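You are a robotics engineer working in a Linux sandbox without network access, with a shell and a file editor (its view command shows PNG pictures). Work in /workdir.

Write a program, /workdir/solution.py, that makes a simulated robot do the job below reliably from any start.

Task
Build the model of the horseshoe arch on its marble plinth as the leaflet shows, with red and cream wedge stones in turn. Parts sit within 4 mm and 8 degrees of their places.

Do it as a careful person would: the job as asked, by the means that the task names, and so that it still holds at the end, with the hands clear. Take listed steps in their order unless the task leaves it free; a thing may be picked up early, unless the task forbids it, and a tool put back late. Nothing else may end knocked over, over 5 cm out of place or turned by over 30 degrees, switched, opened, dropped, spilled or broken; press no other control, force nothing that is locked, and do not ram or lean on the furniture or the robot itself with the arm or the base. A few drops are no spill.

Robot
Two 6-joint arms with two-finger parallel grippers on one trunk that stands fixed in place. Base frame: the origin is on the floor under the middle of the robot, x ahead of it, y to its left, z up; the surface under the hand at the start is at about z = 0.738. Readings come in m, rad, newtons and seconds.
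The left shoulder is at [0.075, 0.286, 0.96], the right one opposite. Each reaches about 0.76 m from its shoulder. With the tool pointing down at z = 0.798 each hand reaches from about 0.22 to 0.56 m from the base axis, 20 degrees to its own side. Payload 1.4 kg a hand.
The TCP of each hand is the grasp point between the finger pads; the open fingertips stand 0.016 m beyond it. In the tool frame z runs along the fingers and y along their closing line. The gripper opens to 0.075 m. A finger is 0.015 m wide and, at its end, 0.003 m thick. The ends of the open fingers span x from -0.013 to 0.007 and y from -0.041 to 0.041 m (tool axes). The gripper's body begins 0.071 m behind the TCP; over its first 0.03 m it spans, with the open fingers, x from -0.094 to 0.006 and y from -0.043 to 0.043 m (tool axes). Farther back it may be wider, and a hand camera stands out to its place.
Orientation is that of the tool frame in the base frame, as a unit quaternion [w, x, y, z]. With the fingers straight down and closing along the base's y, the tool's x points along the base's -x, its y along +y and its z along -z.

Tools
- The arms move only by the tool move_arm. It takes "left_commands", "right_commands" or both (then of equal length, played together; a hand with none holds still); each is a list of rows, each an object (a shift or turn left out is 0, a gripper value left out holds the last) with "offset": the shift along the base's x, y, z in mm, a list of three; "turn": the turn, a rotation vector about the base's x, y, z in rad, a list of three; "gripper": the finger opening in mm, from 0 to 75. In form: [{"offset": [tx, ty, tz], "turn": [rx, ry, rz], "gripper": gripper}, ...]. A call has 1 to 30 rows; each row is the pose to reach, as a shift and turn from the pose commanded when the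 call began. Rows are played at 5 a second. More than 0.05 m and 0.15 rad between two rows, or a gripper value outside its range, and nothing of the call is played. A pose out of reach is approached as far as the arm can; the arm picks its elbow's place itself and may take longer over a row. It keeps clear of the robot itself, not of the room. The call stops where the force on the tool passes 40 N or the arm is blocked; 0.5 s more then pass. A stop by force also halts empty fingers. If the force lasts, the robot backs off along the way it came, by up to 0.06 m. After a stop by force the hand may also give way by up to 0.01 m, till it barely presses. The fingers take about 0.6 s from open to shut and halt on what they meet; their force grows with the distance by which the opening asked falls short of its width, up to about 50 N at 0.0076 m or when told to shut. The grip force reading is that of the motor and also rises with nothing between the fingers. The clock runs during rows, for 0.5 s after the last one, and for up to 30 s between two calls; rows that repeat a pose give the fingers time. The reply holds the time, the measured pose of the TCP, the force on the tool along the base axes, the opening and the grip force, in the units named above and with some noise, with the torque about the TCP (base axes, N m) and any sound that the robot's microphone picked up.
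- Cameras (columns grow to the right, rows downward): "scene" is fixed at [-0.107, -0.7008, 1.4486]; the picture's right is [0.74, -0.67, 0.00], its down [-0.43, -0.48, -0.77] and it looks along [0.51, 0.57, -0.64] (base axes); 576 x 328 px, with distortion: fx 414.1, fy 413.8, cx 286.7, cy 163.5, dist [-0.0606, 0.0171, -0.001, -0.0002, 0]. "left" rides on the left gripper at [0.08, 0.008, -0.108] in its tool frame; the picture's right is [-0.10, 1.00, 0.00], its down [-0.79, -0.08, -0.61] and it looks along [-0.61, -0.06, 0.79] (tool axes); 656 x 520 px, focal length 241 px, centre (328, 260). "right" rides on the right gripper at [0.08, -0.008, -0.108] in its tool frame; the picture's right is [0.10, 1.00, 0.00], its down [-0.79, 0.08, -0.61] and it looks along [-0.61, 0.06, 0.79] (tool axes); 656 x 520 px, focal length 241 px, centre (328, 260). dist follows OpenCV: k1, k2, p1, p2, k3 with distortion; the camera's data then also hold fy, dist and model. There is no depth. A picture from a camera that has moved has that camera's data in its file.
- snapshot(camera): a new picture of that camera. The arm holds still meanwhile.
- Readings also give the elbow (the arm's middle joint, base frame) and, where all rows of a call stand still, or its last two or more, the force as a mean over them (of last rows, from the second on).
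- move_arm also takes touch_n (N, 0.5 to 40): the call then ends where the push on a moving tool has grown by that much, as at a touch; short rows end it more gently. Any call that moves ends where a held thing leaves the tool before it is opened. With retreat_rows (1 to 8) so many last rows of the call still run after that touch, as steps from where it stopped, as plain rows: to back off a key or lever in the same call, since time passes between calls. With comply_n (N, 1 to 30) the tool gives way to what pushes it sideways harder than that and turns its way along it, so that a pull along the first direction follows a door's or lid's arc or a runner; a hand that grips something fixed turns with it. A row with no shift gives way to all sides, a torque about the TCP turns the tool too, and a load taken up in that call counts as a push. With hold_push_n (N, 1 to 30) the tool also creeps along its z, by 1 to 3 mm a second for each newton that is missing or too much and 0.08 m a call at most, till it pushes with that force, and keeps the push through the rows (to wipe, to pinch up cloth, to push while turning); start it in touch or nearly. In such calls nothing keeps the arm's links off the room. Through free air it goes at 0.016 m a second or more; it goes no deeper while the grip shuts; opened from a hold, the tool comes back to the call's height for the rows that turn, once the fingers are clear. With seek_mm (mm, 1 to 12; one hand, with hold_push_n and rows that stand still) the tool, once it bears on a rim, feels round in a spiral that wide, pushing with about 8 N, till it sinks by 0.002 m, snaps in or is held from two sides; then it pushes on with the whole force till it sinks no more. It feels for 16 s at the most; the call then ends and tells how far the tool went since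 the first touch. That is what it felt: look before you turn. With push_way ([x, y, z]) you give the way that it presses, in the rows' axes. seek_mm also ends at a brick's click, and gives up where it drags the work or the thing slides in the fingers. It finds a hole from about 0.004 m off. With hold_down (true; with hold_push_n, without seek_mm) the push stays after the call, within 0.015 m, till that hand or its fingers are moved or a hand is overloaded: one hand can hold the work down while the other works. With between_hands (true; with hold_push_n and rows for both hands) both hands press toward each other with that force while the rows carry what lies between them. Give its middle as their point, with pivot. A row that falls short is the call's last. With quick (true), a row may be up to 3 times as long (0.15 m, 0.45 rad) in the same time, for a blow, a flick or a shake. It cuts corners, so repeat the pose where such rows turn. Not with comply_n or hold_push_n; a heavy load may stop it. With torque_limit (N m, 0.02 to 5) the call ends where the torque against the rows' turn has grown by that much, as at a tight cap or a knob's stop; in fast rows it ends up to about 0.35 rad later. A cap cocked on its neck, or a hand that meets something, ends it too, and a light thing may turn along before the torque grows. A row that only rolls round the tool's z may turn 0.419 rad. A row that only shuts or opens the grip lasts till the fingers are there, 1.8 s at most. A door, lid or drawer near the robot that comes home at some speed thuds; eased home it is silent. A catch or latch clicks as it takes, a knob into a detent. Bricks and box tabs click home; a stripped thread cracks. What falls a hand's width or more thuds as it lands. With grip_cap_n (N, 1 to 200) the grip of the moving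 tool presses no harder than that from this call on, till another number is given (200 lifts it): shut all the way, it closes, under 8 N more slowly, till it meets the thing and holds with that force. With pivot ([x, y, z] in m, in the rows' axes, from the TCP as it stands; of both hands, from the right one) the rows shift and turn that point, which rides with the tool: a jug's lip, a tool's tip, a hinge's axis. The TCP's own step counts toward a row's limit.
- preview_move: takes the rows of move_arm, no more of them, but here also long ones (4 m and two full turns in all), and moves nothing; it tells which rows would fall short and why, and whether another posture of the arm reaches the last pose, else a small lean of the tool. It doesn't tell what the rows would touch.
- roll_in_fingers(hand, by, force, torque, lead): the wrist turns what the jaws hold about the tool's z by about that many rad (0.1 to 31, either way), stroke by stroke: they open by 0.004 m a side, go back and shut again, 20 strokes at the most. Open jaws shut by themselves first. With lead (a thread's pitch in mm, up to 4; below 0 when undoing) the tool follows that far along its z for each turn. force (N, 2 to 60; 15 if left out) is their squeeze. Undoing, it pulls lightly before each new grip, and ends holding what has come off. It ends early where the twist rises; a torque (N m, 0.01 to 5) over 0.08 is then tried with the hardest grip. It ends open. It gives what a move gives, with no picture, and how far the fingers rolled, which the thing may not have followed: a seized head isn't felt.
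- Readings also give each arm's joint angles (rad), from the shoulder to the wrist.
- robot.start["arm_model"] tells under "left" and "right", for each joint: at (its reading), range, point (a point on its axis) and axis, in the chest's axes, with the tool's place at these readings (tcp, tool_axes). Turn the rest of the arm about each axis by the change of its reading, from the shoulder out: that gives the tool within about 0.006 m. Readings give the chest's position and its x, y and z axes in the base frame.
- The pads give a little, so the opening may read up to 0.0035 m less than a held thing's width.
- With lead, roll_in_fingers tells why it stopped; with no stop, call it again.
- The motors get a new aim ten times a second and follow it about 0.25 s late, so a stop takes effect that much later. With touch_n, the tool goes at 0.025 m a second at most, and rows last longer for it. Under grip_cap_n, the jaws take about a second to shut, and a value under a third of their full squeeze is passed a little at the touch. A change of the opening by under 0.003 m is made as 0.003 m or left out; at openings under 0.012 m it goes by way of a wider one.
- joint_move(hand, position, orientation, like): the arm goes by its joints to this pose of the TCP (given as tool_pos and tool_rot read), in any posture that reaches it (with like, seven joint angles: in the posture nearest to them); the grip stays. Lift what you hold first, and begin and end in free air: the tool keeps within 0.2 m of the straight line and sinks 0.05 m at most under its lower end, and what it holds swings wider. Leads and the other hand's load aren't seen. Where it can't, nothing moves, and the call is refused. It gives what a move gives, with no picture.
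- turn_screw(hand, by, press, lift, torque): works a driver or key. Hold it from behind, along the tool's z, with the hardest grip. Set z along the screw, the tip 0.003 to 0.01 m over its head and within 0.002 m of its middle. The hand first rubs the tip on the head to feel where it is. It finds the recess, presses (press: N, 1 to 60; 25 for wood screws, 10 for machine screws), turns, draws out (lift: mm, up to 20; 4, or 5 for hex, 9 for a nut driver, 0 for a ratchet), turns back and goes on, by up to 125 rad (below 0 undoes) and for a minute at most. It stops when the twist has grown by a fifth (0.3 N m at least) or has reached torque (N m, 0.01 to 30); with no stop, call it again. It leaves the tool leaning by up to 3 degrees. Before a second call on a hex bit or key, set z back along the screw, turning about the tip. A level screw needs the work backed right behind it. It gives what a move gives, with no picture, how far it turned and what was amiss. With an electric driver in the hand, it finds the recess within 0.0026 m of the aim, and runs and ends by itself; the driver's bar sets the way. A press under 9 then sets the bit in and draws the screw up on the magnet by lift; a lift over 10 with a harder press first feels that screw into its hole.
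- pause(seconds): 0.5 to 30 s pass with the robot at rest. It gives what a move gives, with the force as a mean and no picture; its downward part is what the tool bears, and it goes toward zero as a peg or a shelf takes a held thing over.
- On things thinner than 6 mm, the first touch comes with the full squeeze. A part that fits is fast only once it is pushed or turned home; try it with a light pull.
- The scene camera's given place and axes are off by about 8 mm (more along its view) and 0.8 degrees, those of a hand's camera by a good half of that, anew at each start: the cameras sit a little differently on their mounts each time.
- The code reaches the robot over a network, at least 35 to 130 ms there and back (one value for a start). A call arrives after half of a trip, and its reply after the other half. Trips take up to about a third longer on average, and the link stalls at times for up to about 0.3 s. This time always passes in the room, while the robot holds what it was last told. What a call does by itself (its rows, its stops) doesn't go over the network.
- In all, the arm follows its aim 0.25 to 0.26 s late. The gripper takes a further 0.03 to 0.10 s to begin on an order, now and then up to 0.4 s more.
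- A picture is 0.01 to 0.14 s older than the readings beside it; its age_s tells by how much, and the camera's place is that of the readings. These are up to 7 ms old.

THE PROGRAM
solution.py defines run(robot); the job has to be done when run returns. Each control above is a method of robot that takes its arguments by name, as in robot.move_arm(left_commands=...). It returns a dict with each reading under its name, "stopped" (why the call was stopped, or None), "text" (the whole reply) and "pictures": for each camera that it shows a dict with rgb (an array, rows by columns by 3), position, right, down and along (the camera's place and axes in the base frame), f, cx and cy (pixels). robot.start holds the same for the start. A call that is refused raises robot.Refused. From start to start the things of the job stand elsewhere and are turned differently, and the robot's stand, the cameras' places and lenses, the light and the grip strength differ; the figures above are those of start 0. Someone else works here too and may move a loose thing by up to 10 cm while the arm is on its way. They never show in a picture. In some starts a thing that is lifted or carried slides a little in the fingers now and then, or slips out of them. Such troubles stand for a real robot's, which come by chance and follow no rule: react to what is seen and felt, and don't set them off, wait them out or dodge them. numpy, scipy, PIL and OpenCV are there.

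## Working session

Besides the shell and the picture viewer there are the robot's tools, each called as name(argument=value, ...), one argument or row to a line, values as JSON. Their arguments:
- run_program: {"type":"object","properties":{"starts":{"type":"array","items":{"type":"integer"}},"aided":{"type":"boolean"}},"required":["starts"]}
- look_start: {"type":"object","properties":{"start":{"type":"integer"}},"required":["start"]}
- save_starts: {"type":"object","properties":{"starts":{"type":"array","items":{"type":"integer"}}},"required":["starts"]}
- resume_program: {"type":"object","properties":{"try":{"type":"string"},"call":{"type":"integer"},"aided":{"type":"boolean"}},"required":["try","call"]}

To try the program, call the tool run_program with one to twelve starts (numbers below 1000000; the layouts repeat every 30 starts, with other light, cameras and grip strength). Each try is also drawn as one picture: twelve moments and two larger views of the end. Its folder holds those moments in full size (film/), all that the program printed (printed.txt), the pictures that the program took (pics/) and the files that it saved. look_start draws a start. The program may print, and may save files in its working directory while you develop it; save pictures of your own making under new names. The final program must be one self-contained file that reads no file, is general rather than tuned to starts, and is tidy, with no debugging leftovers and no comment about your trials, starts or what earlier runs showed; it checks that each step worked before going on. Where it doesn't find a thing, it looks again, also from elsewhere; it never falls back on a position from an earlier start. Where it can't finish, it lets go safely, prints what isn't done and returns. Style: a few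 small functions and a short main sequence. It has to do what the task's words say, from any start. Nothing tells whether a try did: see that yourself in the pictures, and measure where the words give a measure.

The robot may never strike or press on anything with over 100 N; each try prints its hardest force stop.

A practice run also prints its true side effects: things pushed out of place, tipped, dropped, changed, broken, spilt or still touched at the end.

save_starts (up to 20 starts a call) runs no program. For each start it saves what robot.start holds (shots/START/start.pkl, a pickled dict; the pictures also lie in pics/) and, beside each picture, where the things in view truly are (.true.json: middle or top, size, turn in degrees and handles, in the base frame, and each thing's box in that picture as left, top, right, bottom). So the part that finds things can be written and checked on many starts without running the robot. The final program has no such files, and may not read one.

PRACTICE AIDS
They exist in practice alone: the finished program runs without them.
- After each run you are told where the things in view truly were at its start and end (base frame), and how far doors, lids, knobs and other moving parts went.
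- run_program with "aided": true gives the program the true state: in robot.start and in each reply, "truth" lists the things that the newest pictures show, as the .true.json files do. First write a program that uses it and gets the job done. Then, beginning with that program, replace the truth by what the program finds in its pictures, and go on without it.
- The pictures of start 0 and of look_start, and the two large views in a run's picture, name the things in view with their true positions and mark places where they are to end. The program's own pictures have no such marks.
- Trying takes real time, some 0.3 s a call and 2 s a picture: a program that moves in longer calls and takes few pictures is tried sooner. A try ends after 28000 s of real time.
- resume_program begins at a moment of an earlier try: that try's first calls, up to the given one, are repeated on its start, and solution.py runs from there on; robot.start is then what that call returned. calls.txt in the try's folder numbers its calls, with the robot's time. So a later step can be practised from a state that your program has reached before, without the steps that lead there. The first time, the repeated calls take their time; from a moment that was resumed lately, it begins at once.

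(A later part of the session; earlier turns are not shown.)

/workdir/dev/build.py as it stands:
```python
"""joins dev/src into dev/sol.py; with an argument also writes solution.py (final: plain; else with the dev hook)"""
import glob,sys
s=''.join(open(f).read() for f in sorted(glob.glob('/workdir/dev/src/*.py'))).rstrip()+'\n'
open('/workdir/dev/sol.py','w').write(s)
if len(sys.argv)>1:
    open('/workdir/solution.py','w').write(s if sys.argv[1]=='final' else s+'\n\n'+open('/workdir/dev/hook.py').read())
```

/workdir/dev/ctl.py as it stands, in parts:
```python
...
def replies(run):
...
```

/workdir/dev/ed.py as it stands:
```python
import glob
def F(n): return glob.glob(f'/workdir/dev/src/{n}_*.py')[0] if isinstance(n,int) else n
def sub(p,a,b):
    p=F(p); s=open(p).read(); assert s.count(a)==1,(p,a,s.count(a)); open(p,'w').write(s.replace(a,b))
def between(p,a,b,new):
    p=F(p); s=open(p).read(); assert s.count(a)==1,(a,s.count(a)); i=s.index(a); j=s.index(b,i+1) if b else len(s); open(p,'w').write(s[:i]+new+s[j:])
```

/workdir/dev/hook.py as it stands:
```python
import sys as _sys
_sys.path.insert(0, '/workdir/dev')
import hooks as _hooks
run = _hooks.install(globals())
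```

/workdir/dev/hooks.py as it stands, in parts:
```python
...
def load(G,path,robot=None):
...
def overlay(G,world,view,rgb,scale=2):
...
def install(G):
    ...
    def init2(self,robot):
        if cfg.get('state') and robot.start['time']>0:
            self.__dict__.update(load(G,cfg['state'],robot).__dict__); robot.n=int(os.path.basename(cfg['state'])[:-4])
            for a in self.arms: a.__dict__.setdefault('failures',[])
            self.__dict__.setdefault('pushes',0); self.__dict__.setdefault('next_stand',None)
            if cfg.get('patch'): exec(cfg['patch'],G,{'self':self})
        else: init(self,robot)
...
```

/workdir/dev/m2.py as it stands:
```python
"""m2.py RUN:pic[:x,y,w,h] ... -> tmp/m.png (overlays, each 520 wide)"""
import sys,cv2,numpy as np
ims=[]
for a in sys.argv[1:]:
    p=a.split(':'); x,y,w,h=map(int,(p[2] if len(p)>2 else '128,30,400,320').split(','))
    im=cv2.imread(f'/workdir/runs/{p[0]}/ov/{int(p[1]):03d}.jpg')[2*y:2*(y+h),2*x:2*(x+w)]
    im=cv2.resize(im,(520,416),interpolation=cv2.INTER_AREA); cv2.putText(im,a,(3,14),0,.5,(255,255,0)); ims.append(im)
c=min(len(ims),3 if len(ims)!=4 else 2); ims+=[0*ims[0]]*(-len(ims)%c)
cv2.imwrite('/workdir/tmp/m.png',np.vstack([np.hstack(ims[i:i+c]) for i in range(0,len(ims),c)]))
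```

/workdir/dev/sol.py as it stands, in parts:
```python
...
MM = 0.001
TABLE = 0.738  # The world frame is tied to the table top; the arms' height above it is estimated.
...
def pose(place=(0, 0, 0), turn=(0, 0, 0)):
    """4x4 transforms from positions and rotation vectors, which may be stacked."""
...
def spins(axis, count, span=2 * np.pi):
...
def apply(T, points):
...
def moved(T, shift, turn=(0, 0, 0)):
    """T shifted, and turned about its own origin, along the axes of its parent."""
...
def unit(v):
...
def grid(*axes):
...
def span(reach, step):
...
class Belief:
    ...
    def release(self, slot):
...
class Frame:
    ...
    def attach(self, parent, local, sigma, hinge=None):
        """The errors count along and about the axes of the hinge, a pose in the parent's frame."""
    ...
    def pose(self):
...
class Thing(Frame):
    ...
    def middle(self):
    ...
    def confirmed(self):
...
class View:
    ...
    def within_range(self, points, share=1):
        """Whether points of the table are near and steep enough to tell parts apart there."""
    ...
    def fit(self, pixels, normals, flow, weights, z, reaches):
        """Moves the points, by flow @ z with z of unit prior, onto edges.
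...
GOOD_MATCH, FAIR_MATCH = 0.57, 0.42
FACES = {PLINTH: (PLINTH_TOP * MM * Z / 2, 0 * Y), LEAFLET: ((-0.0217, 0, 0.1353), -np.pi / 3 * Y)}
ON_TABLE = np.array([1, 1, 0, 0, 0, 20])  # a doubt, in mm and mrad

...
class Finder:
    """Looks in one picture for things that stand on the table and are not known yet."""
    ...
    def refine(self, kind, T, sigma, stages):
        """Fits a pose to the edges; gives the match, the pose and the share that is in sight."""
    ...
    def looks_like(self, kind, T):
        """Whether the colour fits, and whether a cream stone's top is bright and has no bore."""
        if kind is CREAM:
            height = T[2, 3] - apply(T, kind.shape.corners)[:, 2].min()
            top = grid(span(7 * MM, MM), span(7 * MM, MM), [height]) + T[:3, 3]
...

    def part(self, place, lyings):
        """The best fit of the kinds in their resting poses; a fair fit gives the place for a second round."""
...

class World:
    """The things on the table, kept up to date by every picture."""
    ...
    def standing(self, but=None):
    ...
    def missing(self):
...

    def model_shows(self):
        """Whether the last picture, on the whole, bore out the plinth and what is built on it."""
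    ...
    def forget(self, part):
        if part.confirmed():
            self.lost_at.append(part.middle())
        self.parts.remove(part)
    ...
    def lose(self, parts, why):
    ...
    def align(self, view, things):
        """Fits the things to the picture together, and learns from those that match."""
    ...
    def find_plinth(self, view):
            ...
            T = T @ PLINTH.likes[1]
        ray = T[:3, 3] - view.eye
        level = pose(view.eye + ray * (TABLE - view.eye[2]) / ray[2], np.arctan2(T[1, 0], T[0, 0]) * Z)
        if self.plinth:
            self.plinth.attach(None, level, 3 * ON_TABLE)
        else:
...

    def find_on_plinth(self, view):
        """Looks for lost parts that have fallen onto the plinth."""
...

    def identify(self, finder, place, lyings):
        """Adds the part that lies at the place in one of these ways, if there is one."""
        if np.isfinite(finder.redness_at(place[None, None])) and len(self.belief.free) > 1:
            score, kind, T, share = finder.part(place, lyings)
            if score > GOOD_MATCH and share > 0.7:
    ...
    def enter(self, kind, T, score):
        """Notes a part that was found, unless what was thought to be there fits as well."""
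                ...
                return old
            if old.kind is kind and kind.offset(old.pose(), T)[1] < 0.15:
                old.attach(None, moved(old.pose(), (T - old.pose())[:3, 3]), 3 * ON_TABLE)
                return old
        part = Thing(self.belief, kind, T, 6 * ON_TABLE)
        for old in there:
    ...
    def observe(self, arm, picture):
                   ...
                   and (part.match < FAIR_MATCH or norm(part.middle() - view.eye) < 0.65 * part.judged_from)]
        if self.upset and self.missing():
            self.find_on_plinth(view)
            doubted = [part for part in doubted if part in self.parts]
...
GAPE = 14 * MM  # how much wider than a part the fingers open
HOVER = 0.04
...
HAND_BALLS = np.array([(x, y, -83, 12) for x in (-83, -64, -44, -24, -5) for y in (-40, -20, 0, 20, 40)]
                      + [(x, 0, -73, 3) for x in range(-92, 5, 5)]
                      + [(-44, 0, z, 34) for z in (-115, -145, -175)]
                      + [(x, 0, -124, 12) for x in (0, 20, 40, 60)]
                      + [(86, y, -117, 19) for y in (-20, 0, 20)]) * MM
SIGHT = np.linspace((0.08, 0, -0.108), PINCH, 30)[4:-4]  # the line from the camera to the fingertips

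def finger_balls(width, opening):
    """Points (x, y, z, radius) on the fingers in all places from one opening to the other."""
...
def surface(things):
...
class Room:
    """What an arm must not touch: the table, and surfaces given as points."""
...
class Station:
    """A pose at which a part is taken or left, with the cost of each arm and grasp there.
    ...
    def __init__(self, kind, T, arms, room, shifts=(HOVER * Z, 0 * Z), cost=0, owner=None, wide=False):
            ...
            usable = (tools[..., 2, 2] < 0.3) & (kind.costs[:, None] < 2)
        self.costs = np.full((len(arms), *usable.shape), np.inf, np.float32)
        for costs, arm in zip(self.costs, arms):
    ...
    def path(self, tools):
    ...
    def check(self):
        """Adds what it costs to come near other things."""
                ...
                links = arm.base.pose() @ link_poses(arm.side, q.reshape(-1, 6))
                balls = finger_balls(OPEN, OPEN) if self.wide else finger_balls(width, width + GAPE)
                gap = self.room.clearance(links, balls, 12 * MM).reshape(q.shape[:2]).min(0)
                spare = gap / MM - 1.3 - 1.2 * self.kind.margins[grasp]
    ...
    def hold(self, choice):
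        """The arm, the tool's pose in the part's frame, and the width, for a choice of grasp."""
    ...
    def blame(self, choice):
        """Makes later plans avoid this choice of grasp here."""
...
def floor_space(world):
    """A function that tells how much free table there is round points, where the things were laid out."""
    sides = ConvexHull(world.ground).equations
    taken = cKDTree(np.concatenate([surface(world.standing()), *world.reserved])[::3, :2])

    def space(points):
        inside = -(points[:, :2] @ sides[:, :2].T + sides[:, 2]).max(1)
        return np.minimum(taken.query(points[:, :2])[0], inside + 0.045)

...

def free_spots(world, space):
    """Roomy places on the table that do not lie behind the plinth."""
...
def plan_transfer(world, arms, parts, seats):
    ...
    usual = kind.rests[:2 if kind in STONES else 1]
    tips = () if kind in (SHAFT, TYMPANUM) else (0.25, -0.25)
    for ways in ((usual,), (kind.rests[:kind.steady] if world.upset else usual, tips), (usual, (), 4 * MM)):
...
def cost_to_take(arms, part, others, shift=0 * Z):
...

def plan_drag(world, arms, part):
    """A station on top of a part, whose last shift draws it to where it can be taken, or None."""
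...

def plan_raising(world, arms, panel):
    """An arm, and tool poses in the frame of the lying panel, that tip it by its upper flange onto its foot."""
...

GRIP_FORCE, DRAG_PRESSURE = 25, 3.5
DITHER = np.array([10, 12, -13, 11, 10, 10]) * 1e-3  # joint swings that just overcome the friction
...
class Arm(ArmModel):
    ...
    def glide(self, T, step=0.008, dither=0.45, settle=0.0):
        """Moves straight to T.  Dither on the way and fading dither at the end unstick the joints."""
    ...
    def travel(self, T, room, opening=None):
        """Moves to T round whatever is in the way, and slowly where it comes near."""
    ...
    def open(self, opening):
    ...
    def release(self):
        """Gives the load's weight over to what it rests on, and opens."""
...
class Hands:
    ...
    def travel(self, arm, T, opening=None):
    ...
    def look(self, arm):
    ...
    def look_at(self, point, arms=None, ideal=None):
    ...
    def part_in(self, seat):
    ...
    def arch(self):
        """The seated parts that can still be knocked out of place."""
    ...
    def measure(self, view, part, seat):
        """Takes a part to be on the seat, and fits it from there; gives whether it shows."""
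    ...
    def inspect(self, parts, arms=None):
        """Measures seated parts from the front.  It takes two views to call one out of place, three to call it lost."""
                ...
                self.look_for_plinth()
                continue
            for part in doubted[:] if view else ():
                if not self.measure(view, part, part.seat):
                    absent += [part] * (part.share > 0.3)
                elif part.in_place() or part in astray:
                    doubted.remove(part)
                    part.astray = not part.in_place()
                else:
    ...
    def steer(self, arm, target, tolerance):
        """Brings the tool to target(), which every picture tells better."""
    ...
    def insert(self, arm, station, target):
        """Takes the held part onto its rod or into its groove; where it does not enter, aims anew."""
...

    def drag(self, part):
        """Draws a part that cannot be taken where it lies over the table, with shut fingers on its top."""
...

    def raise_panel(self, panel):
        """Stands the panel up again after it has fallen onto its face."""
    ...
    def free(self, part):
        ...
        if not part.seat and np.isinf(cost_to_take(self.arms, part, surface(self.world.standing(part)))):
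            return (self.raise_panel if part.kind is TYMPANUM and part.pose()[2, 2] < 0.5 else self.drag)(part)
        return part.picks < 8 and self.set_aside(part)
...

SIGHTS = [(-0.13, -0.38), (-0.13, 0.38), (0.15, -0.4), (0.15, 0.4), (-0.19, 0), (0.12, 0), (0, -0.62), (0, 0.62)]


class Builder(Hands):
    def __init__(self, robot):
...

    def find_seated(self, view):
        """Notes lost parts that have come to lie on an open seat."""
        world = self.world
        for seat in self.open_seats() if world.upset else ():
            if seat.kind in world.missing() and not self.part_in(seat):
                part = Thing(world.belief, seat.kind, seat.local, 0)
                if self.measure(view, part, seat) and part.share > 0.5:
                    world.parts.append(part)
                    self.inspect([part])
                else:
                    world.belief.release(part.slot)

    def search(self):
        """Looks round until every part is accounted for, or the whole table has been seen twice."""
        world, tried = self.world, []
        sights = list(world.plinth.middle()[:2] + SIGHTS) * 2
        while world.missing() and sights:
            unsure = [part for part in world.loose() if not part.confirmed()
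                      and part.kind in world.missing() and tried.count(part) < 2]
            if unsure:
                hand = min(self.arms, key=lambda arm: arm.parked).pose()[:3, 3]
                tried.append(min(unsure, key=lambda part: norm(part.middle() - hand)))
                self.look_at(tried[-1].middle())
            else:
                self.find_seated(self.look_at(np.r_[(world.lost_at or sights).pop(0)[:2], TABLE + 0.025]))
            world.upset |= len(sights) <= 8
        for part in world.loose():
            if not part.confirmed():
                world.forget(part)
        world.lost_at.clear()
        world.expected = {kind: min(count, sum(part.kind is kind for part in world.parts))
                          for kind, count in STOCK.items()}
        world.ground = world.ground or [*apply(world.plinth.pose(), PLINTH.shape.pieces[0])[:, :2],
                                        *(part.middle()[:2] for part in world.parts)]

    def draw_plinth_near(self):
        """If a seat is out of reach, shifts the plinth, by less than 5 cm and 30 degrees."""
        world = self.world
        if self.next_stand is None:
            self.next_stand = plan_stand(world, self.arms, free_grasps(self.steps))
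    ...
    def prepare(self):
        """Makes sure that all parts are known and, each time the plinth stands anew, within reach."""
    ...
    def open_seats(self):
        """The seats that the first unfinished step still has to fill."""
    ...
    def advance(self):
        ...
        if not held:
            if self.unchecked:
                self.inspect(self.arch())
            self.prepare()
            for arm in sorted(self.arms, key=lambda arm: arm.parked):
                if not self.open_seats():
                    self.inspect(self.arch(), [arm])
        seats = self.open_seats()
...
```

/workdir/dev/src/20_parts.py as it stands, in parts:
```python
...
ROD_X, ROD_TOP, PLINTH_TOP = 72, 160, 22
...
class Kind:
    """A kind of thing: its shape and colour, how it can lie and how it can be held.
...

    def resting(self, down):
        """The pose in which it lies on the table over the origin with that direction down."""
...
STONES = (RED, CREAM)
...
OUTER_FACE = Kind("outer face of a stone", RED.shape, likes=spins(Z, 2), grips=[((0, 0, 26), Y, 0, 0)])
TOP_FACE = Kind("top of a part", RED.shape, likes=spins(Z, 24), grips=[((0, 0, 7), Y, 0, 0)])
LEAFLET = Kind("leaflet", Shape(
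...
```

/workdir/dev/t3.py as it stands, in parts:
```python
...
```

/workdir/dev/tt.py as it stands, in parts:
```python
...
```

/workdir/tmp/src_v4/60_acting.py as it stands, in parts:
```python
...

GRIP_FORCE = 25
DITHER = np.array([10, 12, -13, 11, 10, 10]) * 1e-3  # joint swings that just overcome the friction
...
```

```bash
cd /workdir/dev; export OMP_NUM_THREADS=1; cat > /tmp/e.py <<'E'
import sys; sys.path.insert(0,'/workdir/dev')
from ed import *
sub(50,"tips = () if kind in (SHAFT, TYMPANUM) else (0.25, -0.25)","tips = () if kind.round or kind is TYMPANUM else (0.25, -0.25)")
sub(50,"""        self.costs = np.full((len(arms), *usable.shape)""","""        usable &= (tools[..., 2, :3] @ HAND_CORNERS[:, :3].T - HAND_CORNERS[:, 3]).min(2) + tools[..., 2, 3] > (
            TABLE + MM - self.shifts[:, 2].min())
        self.costs = np.full((len(arms), *usable.shape)""")
sub(50,"SIGHT = np.linspace","""HAND_CORNERS = np.r_[HAND_BALLS[[0, 4, 20, 24, -3, -1]], grid((5.5, -6), (18, -18), [16], [0]) * MM,
                     grid([-95], (18, -18), [-51], [2]) * MM]
SIGHT = np.linspace""")
E
python /tmp/e.py; python build.py; python t3.py; sed -n 175,290p src/30_belief.py
```

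```text
150 3 24
    r [466. -45. 754.] down [ 0. -0.  1.] gap 0.0 tilt 48 w38 grip [ 5.  -8.7  4. ] cost 4.8
    r [435.  31. 758.] down [ 1. -0. -0.] gap 0.5 tilt 42 w38 grip [-10.   0.   4.] cost 5.9
    r [435.  31. 758.] down [ 1. -0. -0.] gap 0.5 tilt 23 w38 grip [-0.   0.   7.5] cost 2.9
    r [ 545. -160.  760.] down [-0. -0. -1.] gap 48.0 tilt 72 w38 grip [0.  0.  7.5] cost 3.6
170 2 1
    l [616. 396. 738.] down [-0. -0. -1.] gap 0.0 tilt 54 w37 grip [ 0.  0. 58.] cost 2.3
    l [423. -67. 738.] down [-0. -0. -1.] gap 0.5 tilt 54 w37 grip [ 0.  0. 58.] cost 2.0


def sample(image, pixels, method=cv2.INTER_LINEAR, outside=0):
    pixels = pixels.astype(np.float32)
    return cv2.remap(image, pixels[..., 0], pixels[..., 1], method, borderValue=outside)


class View:
    """A picture of a hand camera, prepared for finding edges and colours in it."""

    def __init__(self, picture, arm):
        self.arm, self.f = arm, picture["f"]
        self.centre = np.array([picture["cx"], picture["cy"]]) - 0.5
        rgb = cv2.GaussianBlur(np.float32(picture["rgb"]), (0, 0), 0.6)
        image = cv2.transform(rgb, CHANNELS)
        usual = np.median(image[:len(image) // 2, :, 0])
        gain, self.light = np.clip(130 / usual, 1, 2), image[..., 0] / usual
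        self.slopes = [cv2.Sobel(image, -1, *way, scale=gain / 8) for way in ((1, 0), (0, 1))]
        self.redness = cv2.GaussianBlur(np.log((rgb[..., 0] + 10) / (rgb[..., 1] + 10)), (0, 0), 0.8)
        self.refresh()

    def refresh(self):
        self.camera = self.arm.camera.pose()
        self.eye = self.camera[:3, 3]

    def project(self, points):
        local = (points - self.eye) @ self.camera[:3, :3]
        return local[..., :2] / local[..., 2:].clip(min=1e-3) * self.f + self.centre

    def shows(self, points):
        return (np.abs(self.project(points) - self.centre) < self.centre - 5).all(-1)

    def within_range(self, points, share=1):
        """Whether points of the table are near and steep enough to tell parts apart there."""
        return norm(points - self.eye, axis=-1) < share * min(0.62, 2 * (self.eye[2] - TABLE))

    def flow(self, points):
        """How the pixels of the points move for each of the six parts of a world twist."""
        local = (points - self.eye) @ self.camera[:3, :3]
        right_down, along = self.camera[:3, :2].T, self.camera[:3, 2]
        shift = (right_down - (local[:, :2] / local[:, 2:])[..., None] * along) * self.f / local[:, 2:, None]
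        return np.concatenate([shift, np.cross(points[:, None], shift)], 2)

    def outline(self, shape, T, blinds, most):
        """Pixels, normals and flow of the edge points in sight, and the share that is in sight."""
        facing = shape.edges_seen(apply(inv(T), self.eye))
        seen = facing[self.shows(apply(T, shape.points[facing]))]
        for blind, back in blinds:
            margin = 0.3 * MM if blind in FINGERS.values() else -0.8 * MM  # parts that touch share their edges
            seen = seen[~blind.hides(apply(back, self.eye), apply(back @ T, shape.points[seen]), margin)]
        share = len(seen) / max(len(facing), 1)
        seen = seen[np.linspace(0, len(seen) - 1, min(len(seen), most)).astype(int)]
        points = apply(T, shape.points[seen])
        flow = self.flow(points)
        along = unit(np.einsum("ijk,ik->ij", flow[..., :3], shape.tangents[seen] @ T[:3, :3].T))
        return self.project(points), along[:, ::-1] * (-1, 1), flow, share

    def slope_across(self, pixels, normals, method=cv2.INTER_CUBIC):
        return sum(sample(self.slopes[i], pixels, method) * normals[:, None, i, None] for i in (0, 1))

    def nearest_edges(self, pixels, normals, reach):
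        """For each point, the distance along its normal to the likeliest edge, and its clearness."""
        steps = span(2.5 * reach + 1, 0.5)
        slope = self.slope_across(pixels[:, None] + normals[:, None] * steps[:, None], normals)
        size = norm(slope, axis=2)
        before, peak, after = size[:, :-2], size[:, 1:-1], size[:, 2:]
        offset = steps[1:-1] + 0.25 * (after - before) / np.maximum(2 * peak - before - after, 1e-6)
        offset += 0.16 * np.sign(slope[:, 1:-1, 0])  # blur pushes an edge toward its dark side
        clearness = np.where((peak >= before) & (peak > after), peak ** 2 / (peak ** 2 + 25), 0)
        best = np.arange(len(pixels)), (clearness * np.exp(-0.5 * (offset / reach) ** 2)
                                        * peak ** 0.3).argmax(1)
        return offset[best] * (clearness[best] > 0), clearness[best]

    def fit(self, pixels, normals, flow, weights, z, reaches):
        """Moves the points, by flow @ z with z of unit prior, onto edges.

        Gives z, its information matrix, and how well an edge bears out each point.
        """
        across = np.einsum("ijk,ij->ik", flow, normals)
        for reach in reaches:
            offset, clearness = self.nearest_edges(pixels + flow @ z, normals, reach)
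            wanted = offset + across @ z
            for _ in range(3):
                miss = (wanted - across @ z) / reach
                trust = weights * clearness / (1 + 2 * miss ** 2) ** 2 / (0.3 * reach) ** 2
                information = across.T * trust @ across + np.eye(len(z))
                z = np.linalg.solve(information, across.T @ (trust * wanted))
        return z, information, clearness * np.exp(-0.5 * ((wanted - across @ z) / 0.7) ** 2)

    def search(self, pixels, normals, flow, weights):
        """Like fit, for points that may be many pixels off: tries out the main ways to move."""
        thin = slice(None, None, len(pixels) // 250 + 1)
        pixels, normals, flow, weights = pixels[thin], normals[thin], flow[thin], weights[thin] * thin.step
        _, sizes, ways = np.linalg.svd(flow.reshape(-1, flow.shape[2]), full_matrices=False)
        sizes, ways = sizes[:12] / np.sqrt(len(pixels)), ways[:12]
        if sizes[0] < 1.2:
            return np.zeros(flow.shape[2])
        flow = flow @ ways.T
        tries = RANDOM.normal(0, 1.3, (int(min(15 * np.prod(1 + sizes[:3]), 4000)), len(ways)))
        tries[:, 3:] = tries[0] = 0
        size = norm(self.slope_across(pixels[:, None] + np.swapaxes(flow @ tries.T, 1, 2), normals,
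                                      cv2.INTER_LINEAR), axis=2)
        starts = [0, *np.argsort(-(size / (size + 8)).mean(0))[:10]]
        reaches = [r for r in (6, 6, 4, 4, 3, 2, 1.5, 1) if r < max(sizes[0], 3.5)]
        fits = [self.fit(pixels, normals, flow, weights, tries[i], reaches) for i in starts]
        return max(fits, key=lambda fit: fit[2].mean() - 0.002 * fit[0] @ fit[0])[0] @ ways


def match(normals, support):
    """How well an outline is borne out, with weight on the direction in which it is worst."""
    shares = (normals @ spins(Z, 6, np.pi)[:, :2, 0].T) ** 4
    by_direction = (support @ shares + 2 * support.mean()) / (shares.sum(0) + 2)
    return (support.mean() + by_direction.min()) / 2
```

```bash
cd /workdir/dev; export OMP_NUM_THREADS=1; cat > /tmp/e.py <<'E'
import sys; sys.path.insert(0,'/workdir/dev')
from ed import *
sub(40,"ON_TABLE = np.array([1, 1, 0, 0, 0, 20])  # a doubt, in mm and mrad","ON_TABLE, LEANING = np.array([(1, 1, 0, 0, 0, 20), (1, 1, 0.7, 20, 20, 20)])  # doubts, in mm and mrad")
sub(40,"        if kind is CREAM:\n","        if kind is CREAM and kind.lies_flat(T):\n")
sub(20,"    def resting(self, down):",'''    def lies_flat(self, T):
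        return any(((T @ self.likes)[:, 2, :3] @ rest[2, :3]).max() > 0.9999 for rest in self.rests)

    def resting(self, down):''')
between(40,"    def part(self, place, lyings):","class World:",'''    def part(self, place, lyings, may_lean):
        """The best fit of the kinds in their resting poses; a fair fit gives the place for a second round."""
        fits = [(0, None, None, 0)]
        for _ in range(2):
            fits += [fit for kind, rest in lyings for fit in self.fits(kind, rest, place)]
            fits.sort(key=lambda fit: -fit[0])
            score, kind, T, _ = fits[0]
            if score < FAIR_MATCH:
                break
            place = apply(T, kind.shape.middle)
        for _, kind, T, _ in fits[:16] if may_lean and score < 0.75 else ():
            if kind:
                score, T, share = self.refine(kind, T, 8 * LEANING, [(3, 2, 2), (2, 1.5), (1.5, 1, 1)])
                fits += [(0.82 * score * share ** 0.3, kind, T, share)] * bool(self.looks_like(kind, T))
        return max(fits, key=lambda fit: fit[0])


''')
between(40,"    def find_on_plinth","    def identify",'''    def find_strays(self, view):
        """Looks for lost parts where the table is not their background: on the plinth and at the leaflet's foot."""
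        finder = Finder(view, self.parts)
        for thing, x, y, floor in ((self.plinth, span(0.1, 0.05), (-0.022, 0.022), PLINTH_TOP * MM),
                                   (self.leaflet, [-0.115], span(0.2, 0.05), 0)):
            places = apply(thing.pose(), grid(x, y, [floor + 0.014]))
            for place in places[view.within_range(places, 0.8)]:
                self.identify(finder, place, [(kind, moved(rest, floor * Z))
                                              for kind in self.missing() for rest in kind.rests])

''')
sub(40,"finder.part(place, lyings)","finder.part(place, lyings, self.upset)")
sub(40,"part = Thing(self.belief, kind, T, 6 * ON_TABLE)","part = Thing(self.belief, kind, T, 6 * (ON_TABLE if kind.lies_flat(T) else LEANING))")
sub(40,"if old.kind is kind and kind.offset(old.pose(), T)[1] < 0.15:","if old.kind is kind and kind.lies_flat(T) and kind.lies_flat(old.pose()) and kind.near(old.pose(), T, 1, 0.15):")
sub(40,"""        if self.upset and self.missing():
            self.find_on_plinth(view)""","""        if self.upset and self.leaflet and self.missing():
            self.find_strays(view)""")
sub(60,"""                else:
                    world.belief.release(part.slot)
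""","""                    continue
                if seat.kind in STONES and part.share > 0.5 and view.within_range(part.middle(), 0.7):
                    tumbled = pose(part.middle()[2] * Z) @ spins(X, 16)[:5, None] @ spins(Y, 14)
                    world.identify(Finder(view, world.parts), part.middle(),
                                   [(seat.kind, T) for T in tumbled.reshape(-1, 4, 4)[:-13]])
                world.belief.release(part.slot)
""")
sub(60,'"""Notes lost parts that have come to lie on an open seat."""','"""Notes lost parts that have come to lie on an open seat, rightly or not."""')
E
python /tmp/e.py; python build.py; cat > t6.py <<'E'
"""replay a search: t6.py RUN state firstpic lastpic"""
from st import *
run,n,a,z=sys.argv[1],*map(int,sys.argv[2:5])
b=state(run,n); w=b.world; P=pictures(run); w.expected=dict(STOCK); w.upset=True; b.inspect=lambda *a:print('   seated')
old=list(w.parts); print([k.name for k in w.missing()])
for i in range(a,z+1):
    t=time.time(); v=see(b,P,i); b.find_seated(v)
    print(i,round(time.time()-t),*[f"{p.kind.name[:3]}{(apply(inv(w.plinth.pose()),p.middle())*1e3).round()} t{np.degrees(np.arccos(p.pose()[2,2])):.0f} m{p.match or 0:.2f}/{p.share:.1f} {'C'*p.confirmed()}" for p in w.parts if p not in old])
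    if not w.missing() and 'all' not in sys.argv: break
cv2.imwrite('/workdir/tmp/m.png',hooks.overlay(G,w,v,cv2.imread(P[i][2])[...,::-1]))
E
python t6.py 024_start102 467 155 166 all > /tmp/a.txt & python t6.py 024_start103 620 207 222; wait; cat /tmp/a.txt; python t6.py 024_start92 476 161 176 all
```

```text
['cream wedge stone']
207 2
208 1
209 3 cre[ 61. 189.  19.] t0 m0.78/1.0 
210 0 cre[ 60. 189.  19.] t0 m0.76/1.0 C
['red wedge stone']
155 2 red[ 64. -41.  38.] t86 m0.84/1.0 
156 0 red[ 65. -42.  40.] t86 m0.80/1.0 C
157 0 red[ 65. -42.  40.] t86 m0.00/0.0 C
158 0 red[ 65. -42.  40.] t86 m0.00/0.0 C
159 0 red[ 65. -41.  40.] t86 m0.00/0.0 C
160 0 red[ 65. -42.  40.] t86 m0.74/1.0 C
161 0 red[ 65. -42.  40.] t86 m0.80/1.0 C
162 0 red[ 65. -42.  40.] t86 m0.00/0.0 C
163 0 red[ 65. -42.  40.] t86 m0.00/0.0 C
164 0 red[ 65. -42.  41.] t86 m0.86/0.8 C
165 0 red[ 65. -42.  41.] t86 m0.00/0.0 C
166 0 red[ 65. -42.  41.] t86 m0.00/0.0 C
['red wedge stone']
161 5
162 0
163 1
164 2
165 0
166 5
167 7
168 0
169 4
170 2
171 5 col[-199. -581.   12.] t90 m0.64/1.0  cre[-268. -632.   13.] t80 m0.52/1.0 
172 0 col[-200. -580.   12.] t90 m0.00/0.0  cre[-269. -632.   13.] t80 m0.00/0.0 
173 1 col[-200. -580.   12.] t90 m0.00/0.0  cre[-269. -632.   13.] t80 m0.00/0.0 
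174 1 col[-200. -580.   12.] t90 m0.08/0.3  cre[-269. -632.   13.] t80 m0.00/0.0 
175 2 col[-200. -580.   12.] t90 m0.31/1.0  cre[-269. -632.   13.] t80 m0.23/0.9 
176 3 col[-200. -580.   12.] t90 m0.00/0.0  cre[-269. -632.   13.] t80 m0.00/0.0 
```

```bash
cd /workdir/dev; python m2.py 024_start92:161:200,130,300,240 024_start92:166:200,130,300,240 024_start92:167:200,130,300,240
```

```text
(no output)
```

View /workdir/tmp/m.png

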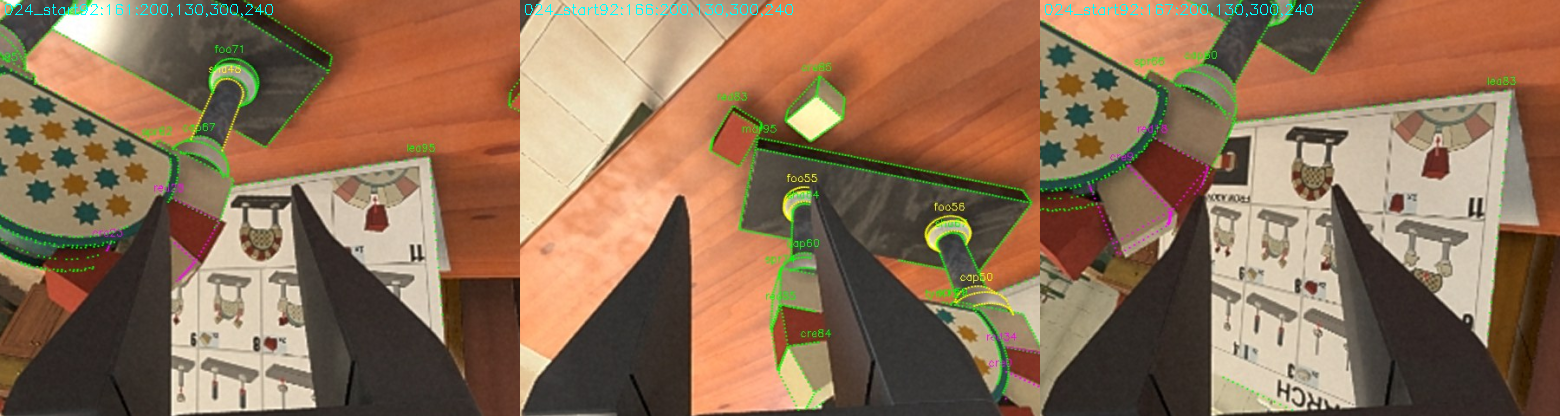

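```bash
cd /workdir/dev; export OMP_NUM_THREADS=1; python t6.py 024_start92 564 190 191 all;  python t6.py 024_start92 584 198 198 all; python t6.py 024_start92 604 204 204 all; python tt.py 024_start92 red 480 604 | tail -7
```

```text
549 [0.533, 0.101, 0.991] tilt 40 yaw -143.0 local [-57.  -1. 253.]
549 [0.518, 0.09, 0.961] tilt 120 yaw -143.0 local [-38.  -1. 223.]
551 [0.537, 0.106, 0.988] tilt 37 yaw -142.0 local [-63.  -2. 250.]
551 [0.522, 0.092, 0.961] tilt 135 yaw -143.0 local [-43.  -0. 223.]
555 [0.516, 0.352, 0.794] tilt 80 yaw -120.0 local [-194. -212.   56.]
577 [0.556, 0.12, 0.919] tilt 80 yaw -138.0 local [-87.  -2. 181.]
604 [0.533, 0.101, 0.943] tilt 148 yaw -143.0 local [-57.  -1. 205.]Traceback (most recent call last):
  File "/workdir/dev/t6.py", line 4, in <module>
    b=state(run,n); w=b.world; P=pictures(run); w.expected=dict(STOCK); w.upset=True; b.inspect=lambda *a:print('   seated')
  File "/workdir/dev/st.py", line 7, in state
    b=hooks.load(G,f'/workdir/runs/{run}/state/{n}.pkl')
  File "/workdir/dev/hooks.py", line 23, in load
    b=U(open(path,'rb')).load()
        ~~~~^^^^^^^^^^^
FileNotFoundError: [Errno 2] No such file or directory: '/workdir/runs/024_start92/state/564.pkl'
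Traceback (most recent call last):
  File "/workdir/dev/t6.py", line 4, in <module>
    b=state(run,n); w=b.world; P=pictures(run); w.expected=dict(STOCK); w.upset=True; b.inspect=lambda *a:print('   seated')
  File "/workdir/dev/st.py", line 7, in state
    b=hooks.load(G,f'/workdir/runs/{run}/state/{n}.pkl')
  File "/workdir/dev/hooks.py", line 23, in load
    b=U(open(path,'rb')).load()
        ~~~~^^^^^^^^^^^
FileNotFoundError: [Errno 2] No such file or directory: '/workdir/runs/024_start92/state/584.pkl'
Traceback (most recent call last):
  File "/workdir/dev/t6.py", line 4, in <module>
    b=state(run,n); w=b.world; P=pictures(run); w.expected=dict(STOCK); w.upset=True; b.inspect=lambda *a:print('   seated')
  File "/workdir/dev/st.py", line 7, in state
    b=hooks.load(G,f'/workdir/runs/{run}/state/{n}.pkl')
  File "/workdir/dev/hooks.py", line 23, in load
    b=U(open(path,'rb')).load()
        ~~~~^^^^^^^^^^^
FileNotFoundError: [Errno 2] No such file or directory: '/workdir/runs/024_start92/state/604.pkl'
```

```bash
cd /workdir/dev; export OMP_NUM_THREADS=1; ls ../runs/024_start92/state | sort -n | tail -9 | tr '\n' ' '; python t6.py 024_start92 560 190 191 all;  python t6.py 024_start92 582 198 198 all; python t6.py 024_start92 601 204 204 all; python m2.py 024_start92:191:200,90,250,200 024_start92:198:200,90,250,200 024_start92:204:200,90,250,200
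```

```text
473.pkl 476.pkl 532.pkl 539.pkl 547.pkl 553.pkl 560.pkl 582.pkl 601.pkl ['red wedge stone']
190 11
191 9
['red wedge stone']
198 2
['red wedge stone']
204 2
```

View /workdir/tmp/m.png

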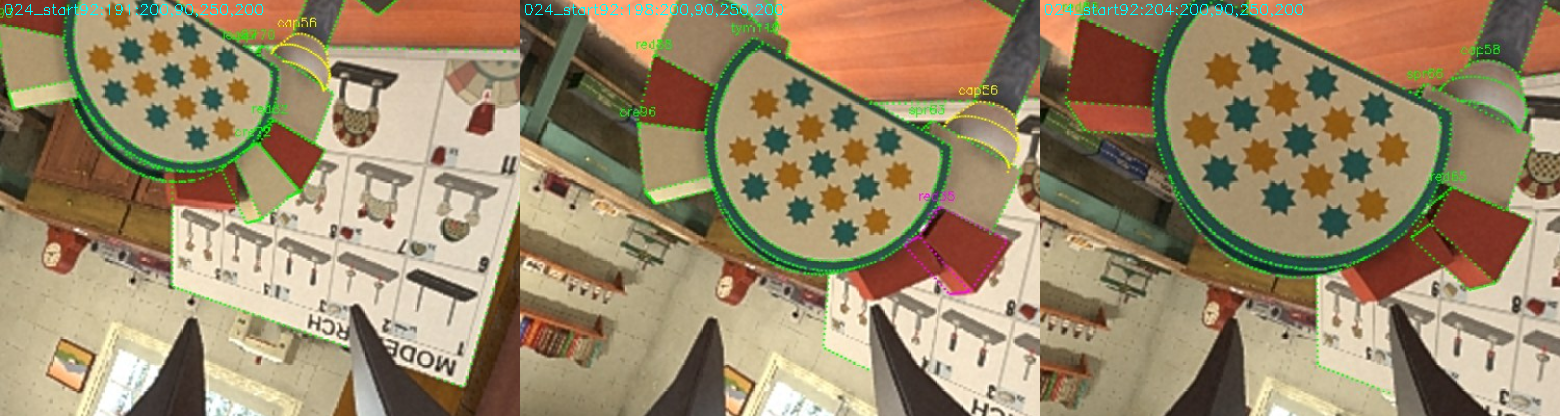

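```bash
cd /workdir/dev; export OMP_NUM_THREADS=1; cat > /tmp/e.py <<'E'
import sys; sys.path.insert(0,'/workdir/dev')
from ed import *
sub(40,"    def identify(self",'''    def find_in_groove(self, view, seat):
        """Looks for a lost stone that has tumbled into the panel's groove at its seat."""
        finder, home = Finder(view, self.parts), self.plinth.pose() @ seat.local
        fits = [finder.refine(seat.kind, home @ pose((x, 0, z), turn * Y), 4 * LEANING, [(4, 3, 2), (2, 1, 1)])
                for x, z, turn in grid(span(7 * MM, 7 * MM), span(7 * MM, 7 * MM), np.arange(0.4, 6, 0.3))]
        score, T, share = max(fits, key=lambda fit: fit[0])
        if score > 0.65 and share > 0.5 and finder.looks_like(seat.kind, T):
            self.align(view, [self.enter(seat.kind, T, score)])

    def identify(self''')
between(60,"    def find_seated","    def draw_plinth_near",'''    def find_seated(self, view):
        """Notes lost parts that have come to lie on an open seat, rightly or not."""
        world = self.world
        for seat in self.open_seats() if world.upset else ():
            there = [part for part in world.loose(seat.kind)
                     if seat.kind.near(part.pose(), world.plinth.pose() @ seat.local, 0.01, 0.3)]
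            if not self.part_in(seat) and (there or seat.kind in world.missing()):
                part = there[0] if there else Thing(world.belief, seat.kind, seat.local, 0)
                if self.measure(view, part, seat) and part.share > 0.5 or there:
                    world.parts += [part] * (not there)
                    self.inspect([part])
                else:
                    world.belief.release(part.slot)
                    if seat.kind in STONES and part.share > 0.5:
                        world.find_in_groove(view, seat)

    def search(self):
        """Looks round until every part is accounted for, or the table and the model have been seen twice."""
        world, tried = self.world, []
        sights = list(world.plinth.pose()[:3, 3] + SIGHTS) * 2
        while world.missing() and sights:
            unsure = [part for part in world.loose() if not part.confirmed()
                      and part.kind in world.missing() and tried.count(part) < 2]
            if unsure:
                hand = min(self.arms, key=lambda arm: arm.parked).pose()[:3, 3]
                tried.append(min(unsure, key=lambda part: norm(part.middle() - hand)))
            self.find_seated(self.look_at(tried[-1].middle() if unsure else (world.lost_at or sights).pop(0)))
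            world.upset |= len(sights) <= len(SIGHTS)
            self.unchecked = True  # a falling part may have hit the arch
        for part in world.loose():
            if not part.confirmed():
                world.forget(part)
        world.lost_at.clear()
        world.expected = {kind: min(count, sum(part.kind is kind for part in world.parts))
                          for kind, count in STOCK.items()}
        world.ground = world.ground or [*apply(world.plinth.pose(), PLINTH.shape.pieces[0])[:, :2],
                                        *(part.middle()[:2] for part in world.parts)]

''')
between(60,"SIGHTS = ","class Builder",'''SIGHTS = [(x, y, 0.025) for x, y in ((-0.13, -0.38), (-0.13, 0.38), (0.15, -0.4), (0.15, 0.4), (-0.19, 0), (0.12, 0),
                                     (0, -0.62), (0, 0.62))] + [(0, 0, 0.2)]  # as shifts from the plinth


''')
sub(40,"self.lost_at.append(part.middle())","self.lost_at.append(np.r_[part.middle()[:2], TABLE + 0.025])")
sub(60,"""            if self.unchecked:
                self.inspect(self.arch())
            self.prepare()
""","""            self.prepare()
            if self.unchecked:
                self.inspect(self.arch())
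""")
# pushing
sub(20,'TOP_FACE = Kind("top of a part", RED.shape, likes=spins(Z, 24), grips=[((0, 0, 7), Y, 0, 0)])','BESIDE = Kind("floor beside a part", RED.shape, likes=spins(Z, 24), grips=[((0, 0, 11), Y, 0, 0)])')
between(50,"def plan_drag","def plan_raising",'''def plan_shove(world, arms, part):
    """A station beside a part, and the shift by which shut fingers shove it to where it can be taken."""
    others, body = surface(world.standing(part)), apply(part.pose(), part.kind.shape.skin)
    under, best = np.r_[part.middle()[:2], body[:, 2].min()], (np.inf, None, None)
    room, beside, body = Room(others), Room(others, body), body[body[:, 2] > under[2] + 5 * MM]
    gap = min(room.tree.query(body)[0].min(), 4 * MM) - MM
    for length, way in product((0.03, 0.06, 0.1, 0.14), spins(Z, 16)[:, :3, 0]):
        inside = world.inside(under + np.outer((0, length), way))
        if 60 * length < best[0] and inside[1] > min(inside[0], 0) and room.tree.query(
                np.linspace(body, body + length * way, 12)[:, ::4])[0].min() > gap:
            cost = 60 * length + cost_to_take(arms, part, others, 0.8 * length * way)
            if cost < best[0]:
                start, shift = pose(under + (((body - under) @ way).min() - 0.013) * way), (length + 0.008) * way
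                station = Station(BESIDE, start, arms, beside).check()
                station.costs += Station(BESIDE, start, arms, room, (shift / 2, shift, shift + HOVER * Z)).check().costs
                best = min(best, (cost + station.costs.min() - 6, station, shift), key=lambda plan: plan[0])
    return best[1:]


''')
between(50,"    sides = ConvexHull(world.ground)","def free_spots",'''    taken = cKDTree(np.concatenate([surface(world.standing()), *world.reserved])[::3, :2])
    return lambda points: np.minimum(taken.query(points[:, :2])[0], world.inside(points) + 0.045)


''')
sub(40,"    def model_shows(self):",'''    def inside(self, points):
        """How far the points lie within the piece of table over which the things were laid out."""
        sides = ConvexHull(self.ground).equations
        return -(points[:, :2] @ sides[:, :2].T + sides[:, 2]).max(1)

    def model_shows(self):''')
sub(50,"else finger_balls(width, width + GAPE)\n","else finger_balls(width, width + GAPE * bool(width))\n")
between(60,"    def drag(self","    def raise_panel",'''    def shove(self, part):
        """Shoves a part that cannot be taken where it lies over the table."""
        station, shift = plan_shove(self.world, self.arms, part)
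        if station:
            choice = station.costs.min(2).argmin()
            arm, grasp, _ = station.hold(choice)
            station.blame(choice)  # should it be needed again, another way is tried
            beside = moved(station.pose @ grasp, -part.middle())
            self.travel(arm, moved(beside, part.middle() + HOVER * Z), 1 * MM)
            self.look(arm)
            try:
                self.steer(arm, lambda: moved(beside, part.middle()), 2 * MM)
                arm.glide(moved(arm.goal, shift), 0.004)
                arm.glide(moved(arm.goal, -0.008 * unit(shift)))
            finally:
                arm.glide(moved(arm.goal, HOVER * Z))
            part.attach(None, moved(part.pose(), shift), 0)
            self.world.lose([part], "had to be shoved")

''')
sub(60,"else self.drag)(part)","else self.shove)(part)")
sub(60,"GRIP_FORCE, DRAG_PRESSURE = 25, 3.5","GRIP_FORCE = 25")
E
python /tmp/e.py; python build.py; sed -i 's/"drag"/"shove"/' cfg.json; python t6.py 024_start92 560 190 191 all;  python t6.py 024_start92 476 161 170 all; cat > t3.py <<'E'
from st import *
for run,n,k in (('024_start93',595,CREAM),('024_start96',229,SHAFT),('024_start96',242,SHAFT),('023_start62',None,CREAM)):
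    b=state(run,n); w=b.world; t=time.time()
    if not w.loose(k):
        P=pictures(run); C=calls(run)
        for i in [i for i in C if C[i]>n][:2]: see(b,P,i)
    for p in w.loose(k):
        if np.isinf(cost_to_take(b.arms,p,surface(w.standing(p)))):
            s,shift=plan_shove(w,b.arms,p); print(run,apply(inv(w.plinth.pose()),p.middle())*1e3,round(time.time()-t),s and shift*1e3)
            if s: show([s,s],[s.costs.min(2).argmin()])
E
python t3.py
```

```text
['red wedge stone']
190 4
191 3 red[-44.  13. 218.] t117 m0.85/0.6 
['red wedge stone']
161 3
162 0
163 1
164 2
165 0
166 5
167 3
168 0
169 4
170 2
024_start93 [109.7 -77.8  19.4] 1 [-14.5  35.1   0. ]
    r [518. -24. 738.] down [-0. -0. -1.] gap 0.0 tilt 30 w0 grip [ 0. -0. 11.] cost 3.5
    r [518. -24. 738.] down [-0. -0. -1.] gap 0.0 tilt 30 w0 grip [ 0. -0. 11.] cost 3.5
023_start62 [-48.8  77.6  12.7] 4 [35.1 14.5  0. ]
    r [560.  46. 738.] down [-0. -0. -1.] gap 0.0 tilt 48 w0 grip [ 0.  0. 11.] cost 4.2
    r [560.  46. 738.] down [-0. -0. -1.] gap 0.0 tilt 48 w0 grip [ 0.  0. 11.] cost 4.2
```

```bash
cd /workdir/dev; export OMP_NUM_THREADS=1; cat > /tmp/e.py <<'E'
import sys; sys.path.insert(0,'/workdir/dev')
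from ed import *
sub(40,"""            self.align(view, [self.enter(seat.kind, T, score)])
""","""            ray = T[:3, 3] - view.eye
            T = moved(T, ray * ((home - T)[:3, 3] @ home[:3, 1]) / (ray @ home[:3, 1]))
            self.align(view, [self.enter(seat.kind, T, score)])
""")
sub('/workdir/dev/hooks.py',"""        if cfg.get('state') and robot.start['time']>0:
""","""        if cfg.get('states') and robot.start['time']>0:
            def miss(s):
                f=open(f'/workdir/runs/{s[0]}/replies.pkl','rb'); pickle.load(f)
                while True:
                    n,_,_,r=pickle.load(f)
                    if n==s[1]: return abs(r['time']-robot.start['time'])
            cfg['state']='/workdir/runs/%s/state/%d.pkl'%tuple(min(cfg['states'],key=miss))
        if cfg.get('state') and robot.start['time']>0:
""")
sub('/workdir/dev/hooks.py',"""            if cfg.get('patch')""","""            if cfg.get('more'): cfg['stop_after']=cfg['more']+sum(p.seat is not None for p in self.world.parts); cfg['max_time']=robot.start['time']+cfg.get('span',500)
            if cfg.get('patch')""")
E
python /tmp/e.py; python build.py x; python t6.py 024_start92 560 190 191 all; for r in 90 92 93 94 96 97 100 102 103; do echo $r $(ls ../runs/024_start$r/state | sed 's/.pkl//' | sort -n | awk -v r=$r 'BEGIN{a[90]=140;a[92]=476;a[93]=595;a[94]=358;a[96]=200;a[97]=270;a[100]=165;a[102]=467;a[103]=620} $1>a[r]-25 && $1<a[r]+25'); done; ls ../runs/023_start62/state | sort -n | tail -4; grep -n "^ *\(150\|151\)\b" ../runs/024_start90/calls.txt; head -3 ../runs/024_start90/calls.txt
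```

```text
['red wedge stone']
190 4
191 3 red[-43.   8. 219.] t117 m0.84/0.6 
90 119 127 130 150
92 464 473 476
93 572 580 595 605
94 346 355 358 371 374 377 380
96 179
97 255 263 270 280 294
100 165 170
102 447 464 467
103 604 620
626.pkl
629.pkl
643.pkl
664.pkl
150:150 388.4 s snapshot
151:151 425.0 s move_arm
1 2.8 s move_arm
2 5.2 s move_arm
3 5.3 s snapshot
```

```bash
cd /workdir/dev; cat > cfg.json <<'E'
{"max_time":4500,"trace":["survey","look_at","inspect","pick","place","advance_to","push_home","set_aside","make_room","pull_rod","draw_plinth_near","fetch_shut_in","shove","raise_panel","free"],
"states":[["024_start90",150],["024_start92",476],["024_start94",358],["024_start96",179],["024_start97",270],["024_start100",165],["024_start102",467],["024_start103",620],["023_start62",664]],
"more":1,"span":500}
E
```

```text
(no output)
```

resume_program(
  try="024_start100",
  call=165,
  aided=true,
)

```text
start 100: the program crashed; ended at 382 s after 0 calls; force stops 0; side effects: none; picture: runs/025_start100/film.png
truly, at the start (base frame, m): marble plinth middle [0.537, 0.043, 0.82], turned -98.0 degrees; column foot middle [0.754, 0.336, 0.748], turned 72.0 degrees; column shaft middle [0.616, -0.06, 0.775], turned 74.0 degrees; column capital middle [0.492, 0.419, 0.752], turned 36.0 degrees; springer block middle [0.461, 0.313, 0.758], turned 68.0 degrees; column foot middle [0.522, -0.237, 0.748], turned -102.0 degrees; column shaft middle [0.488, -0.368, 0.775], turned -4.0 degrees; column capital middle [0.343, -0.22, 0.752], turned 53.0 degrees; springer block middle [0.589, -0.323, 0.758], turned -116.0 degrees; tympanum panel middle [0.63, 0.392, 0.784], turned -109.0 degrees; red wedge stone middle [0.439, 0.156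, 0.752], turned -86.0 degrees; cream wedge stone middle [0.451, -0.204, 0.752], turned -127.0 degrees; red wedge stone middle [0.575, 0.255, 0.752], turned -128.0 degrees; cream wedge stone middle [0.462, -0.307, 0.752], turned -117.0 degrees; red wedge stone middle [0.493, -0.131, 0.752], turned -90.0 degrees; cream wedge stone middle [0.441, 0.243, 0.752], turned -96.0 degrees
truly, at the end (base frame, m): marble plinth middle [0.525, 0.056, 0.82], turned -87.0 degrees; column foot middle [0.754, 0.336, 0.748], turned 72.0 degrees; column shaft middle [0.616, -0.06, 0.775], turned 74.0 degrees; column capital middle [0.492, 0.419, 0.752], turned 36.0 degrees; springer block middle [0.461, 0.313, 0.758], turned 68.0 degrees; column foot middle [0.528, -0.017, 0.77], turned -95.0 degrees; column shaft middle [0.488, -0.368, 0.775], turned -4.0 degrees; column capital middle [0.343, -0.22, 0.752], turned 53.0 degrees; springer block middle [0.589, -0.323, 0.758], turned -116.0 degrees; tympanum panel middle [0.63, 0.392, 0.784], turned -109.0 degrees; red wedge stone middle [0.439, 0.156, 0.752], turned -86.0 degrees; cream wedge stone middle [0.451, -0.204, 0.752], turned -127.0 degrees; red wedge stone middle [0.575, 0.255, 0.752], turned -128.0 degrees; cream wedge stone middle [0.462, -0.307, 0.752], turned -117.0 degrees; red wedge stone middle [0.493, -0.131, 0.752], turned -90.0 degrees; cream wedge stone middle [0.441, 0.243, 0.752], turned -96.0 degrees
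Traceback (most recent call last):
  File "/workdir/dev/hooks.py", line 162, in run
    for i,s in enumerate(S.b.seats):
                         ^^^^^^^^^
AttributeError: 'NoneType' object has no attribute 'seats'
```

resume_program(
  try="024_start90",
  call=150,
  aided=true,
)

```text
start 90: the program crashed; ended at 388 s after 0 calls; force stops 0; side effects: none; picture: runs/026_start90/film.png
truly, at the start (base frame, m): marble plinth middle [0.526, -0.241, 0.829], turned 88.0 degrees; column foot middle [0.279, -0.046, 0.757], turned -4.0 degrees; column shaft middle [0.348, -0.311, 0.784], turned -164.0 degrees; column capital middle [0.37, -0.027, 0.762], turned 177.0 degrees; springer block middle [0.639, -0.037, 0.767], turned 98.0 degrees; column foot middle [0.608, -0.641, 0.757], turned -87.0 degrees; column shaft middle [0.469, -0.717, 0.784], turned -31.0 degrees; column capital middle [0.458, -0.427, 0.762], turned -112.0 degrees; springer block middle [0.426, -0.569, 0.767], turned -90.0 degrees; tympanum panel middle [0.557, 0.08, 0.794], turned 20.0 degrees; red wedge stone middle [0.294, -0.121, 0.762], turned -70.0 degrees; cream wedge stone middle [0.389, -0.403, 0.762], turned -78.0 degrees; red wedge stone middle [0.532, -0.034, 0.762], turned -64.0 degrees; cream wedge stone middle [0.388, -0.477, 0.762], turned -79.0 degrees; red wedge stone middle [0.412, -0.252, 0.762], turned -58.0 degrees; cream wedge stone middle [0.438, -0.134, 0.762], turned -92.0 degrees
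truly, at the end (base frame, m): marble plinth middle [0.515, -0.242, 0.829], turned 72.0 degrees; column foot middle [0.492, -0.311, 0.779], turned -84.0 degrees; column shaft middle [0.348, -0.311, 0.784], turned -164.0 degrees; column capital middle [0.37, -0.027, 0.762], turned 177.0 degrees; springer block middle [0.639, -0.037, 0.767], turned 98.0 degrees; column foot middle [0.461, -0.057, 0.757], turned -90.0 degrees; column shaft middle [0.469, -0.717, 0.784], turned -31.0 degrees; springer block middle [0.426, -0.569, 0.767], turned -90.0 degrees; tympanum panel middle [0.557, 0.08, 0.794], turned 20.0 degrees; red wedge stone middle [0.294, -0.121, 0.762], turned -70.0 degrees; cream wedge stone middle [0.389, -0.403, 0.762], turned -78.0 degrees; red wedge stone middle [0.532, -0.034, 0.762], turned -64.0 degrees; red wedge stone middle [0.412, -0.252, 0.762], turned -58.0 degrees; cream wedge stone middle [0.438, -0.134, 0.762], turned -92.0 degrees; cream wedge stone middle [0.339, -0.232, 0.762], turned -103.0 degrees; red wedge stone middle [0.364, -0.554, 0.762], turned -54.0 degrees
Traceback (most recent call last):
  File "/workdir/dev/hooks.py", line 162, in run
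    for i,s in enumerate(S.b.seats):
                         ^^^^^^^^^
AttributeError: 'NoneType' object has no attribute 'seats'
```

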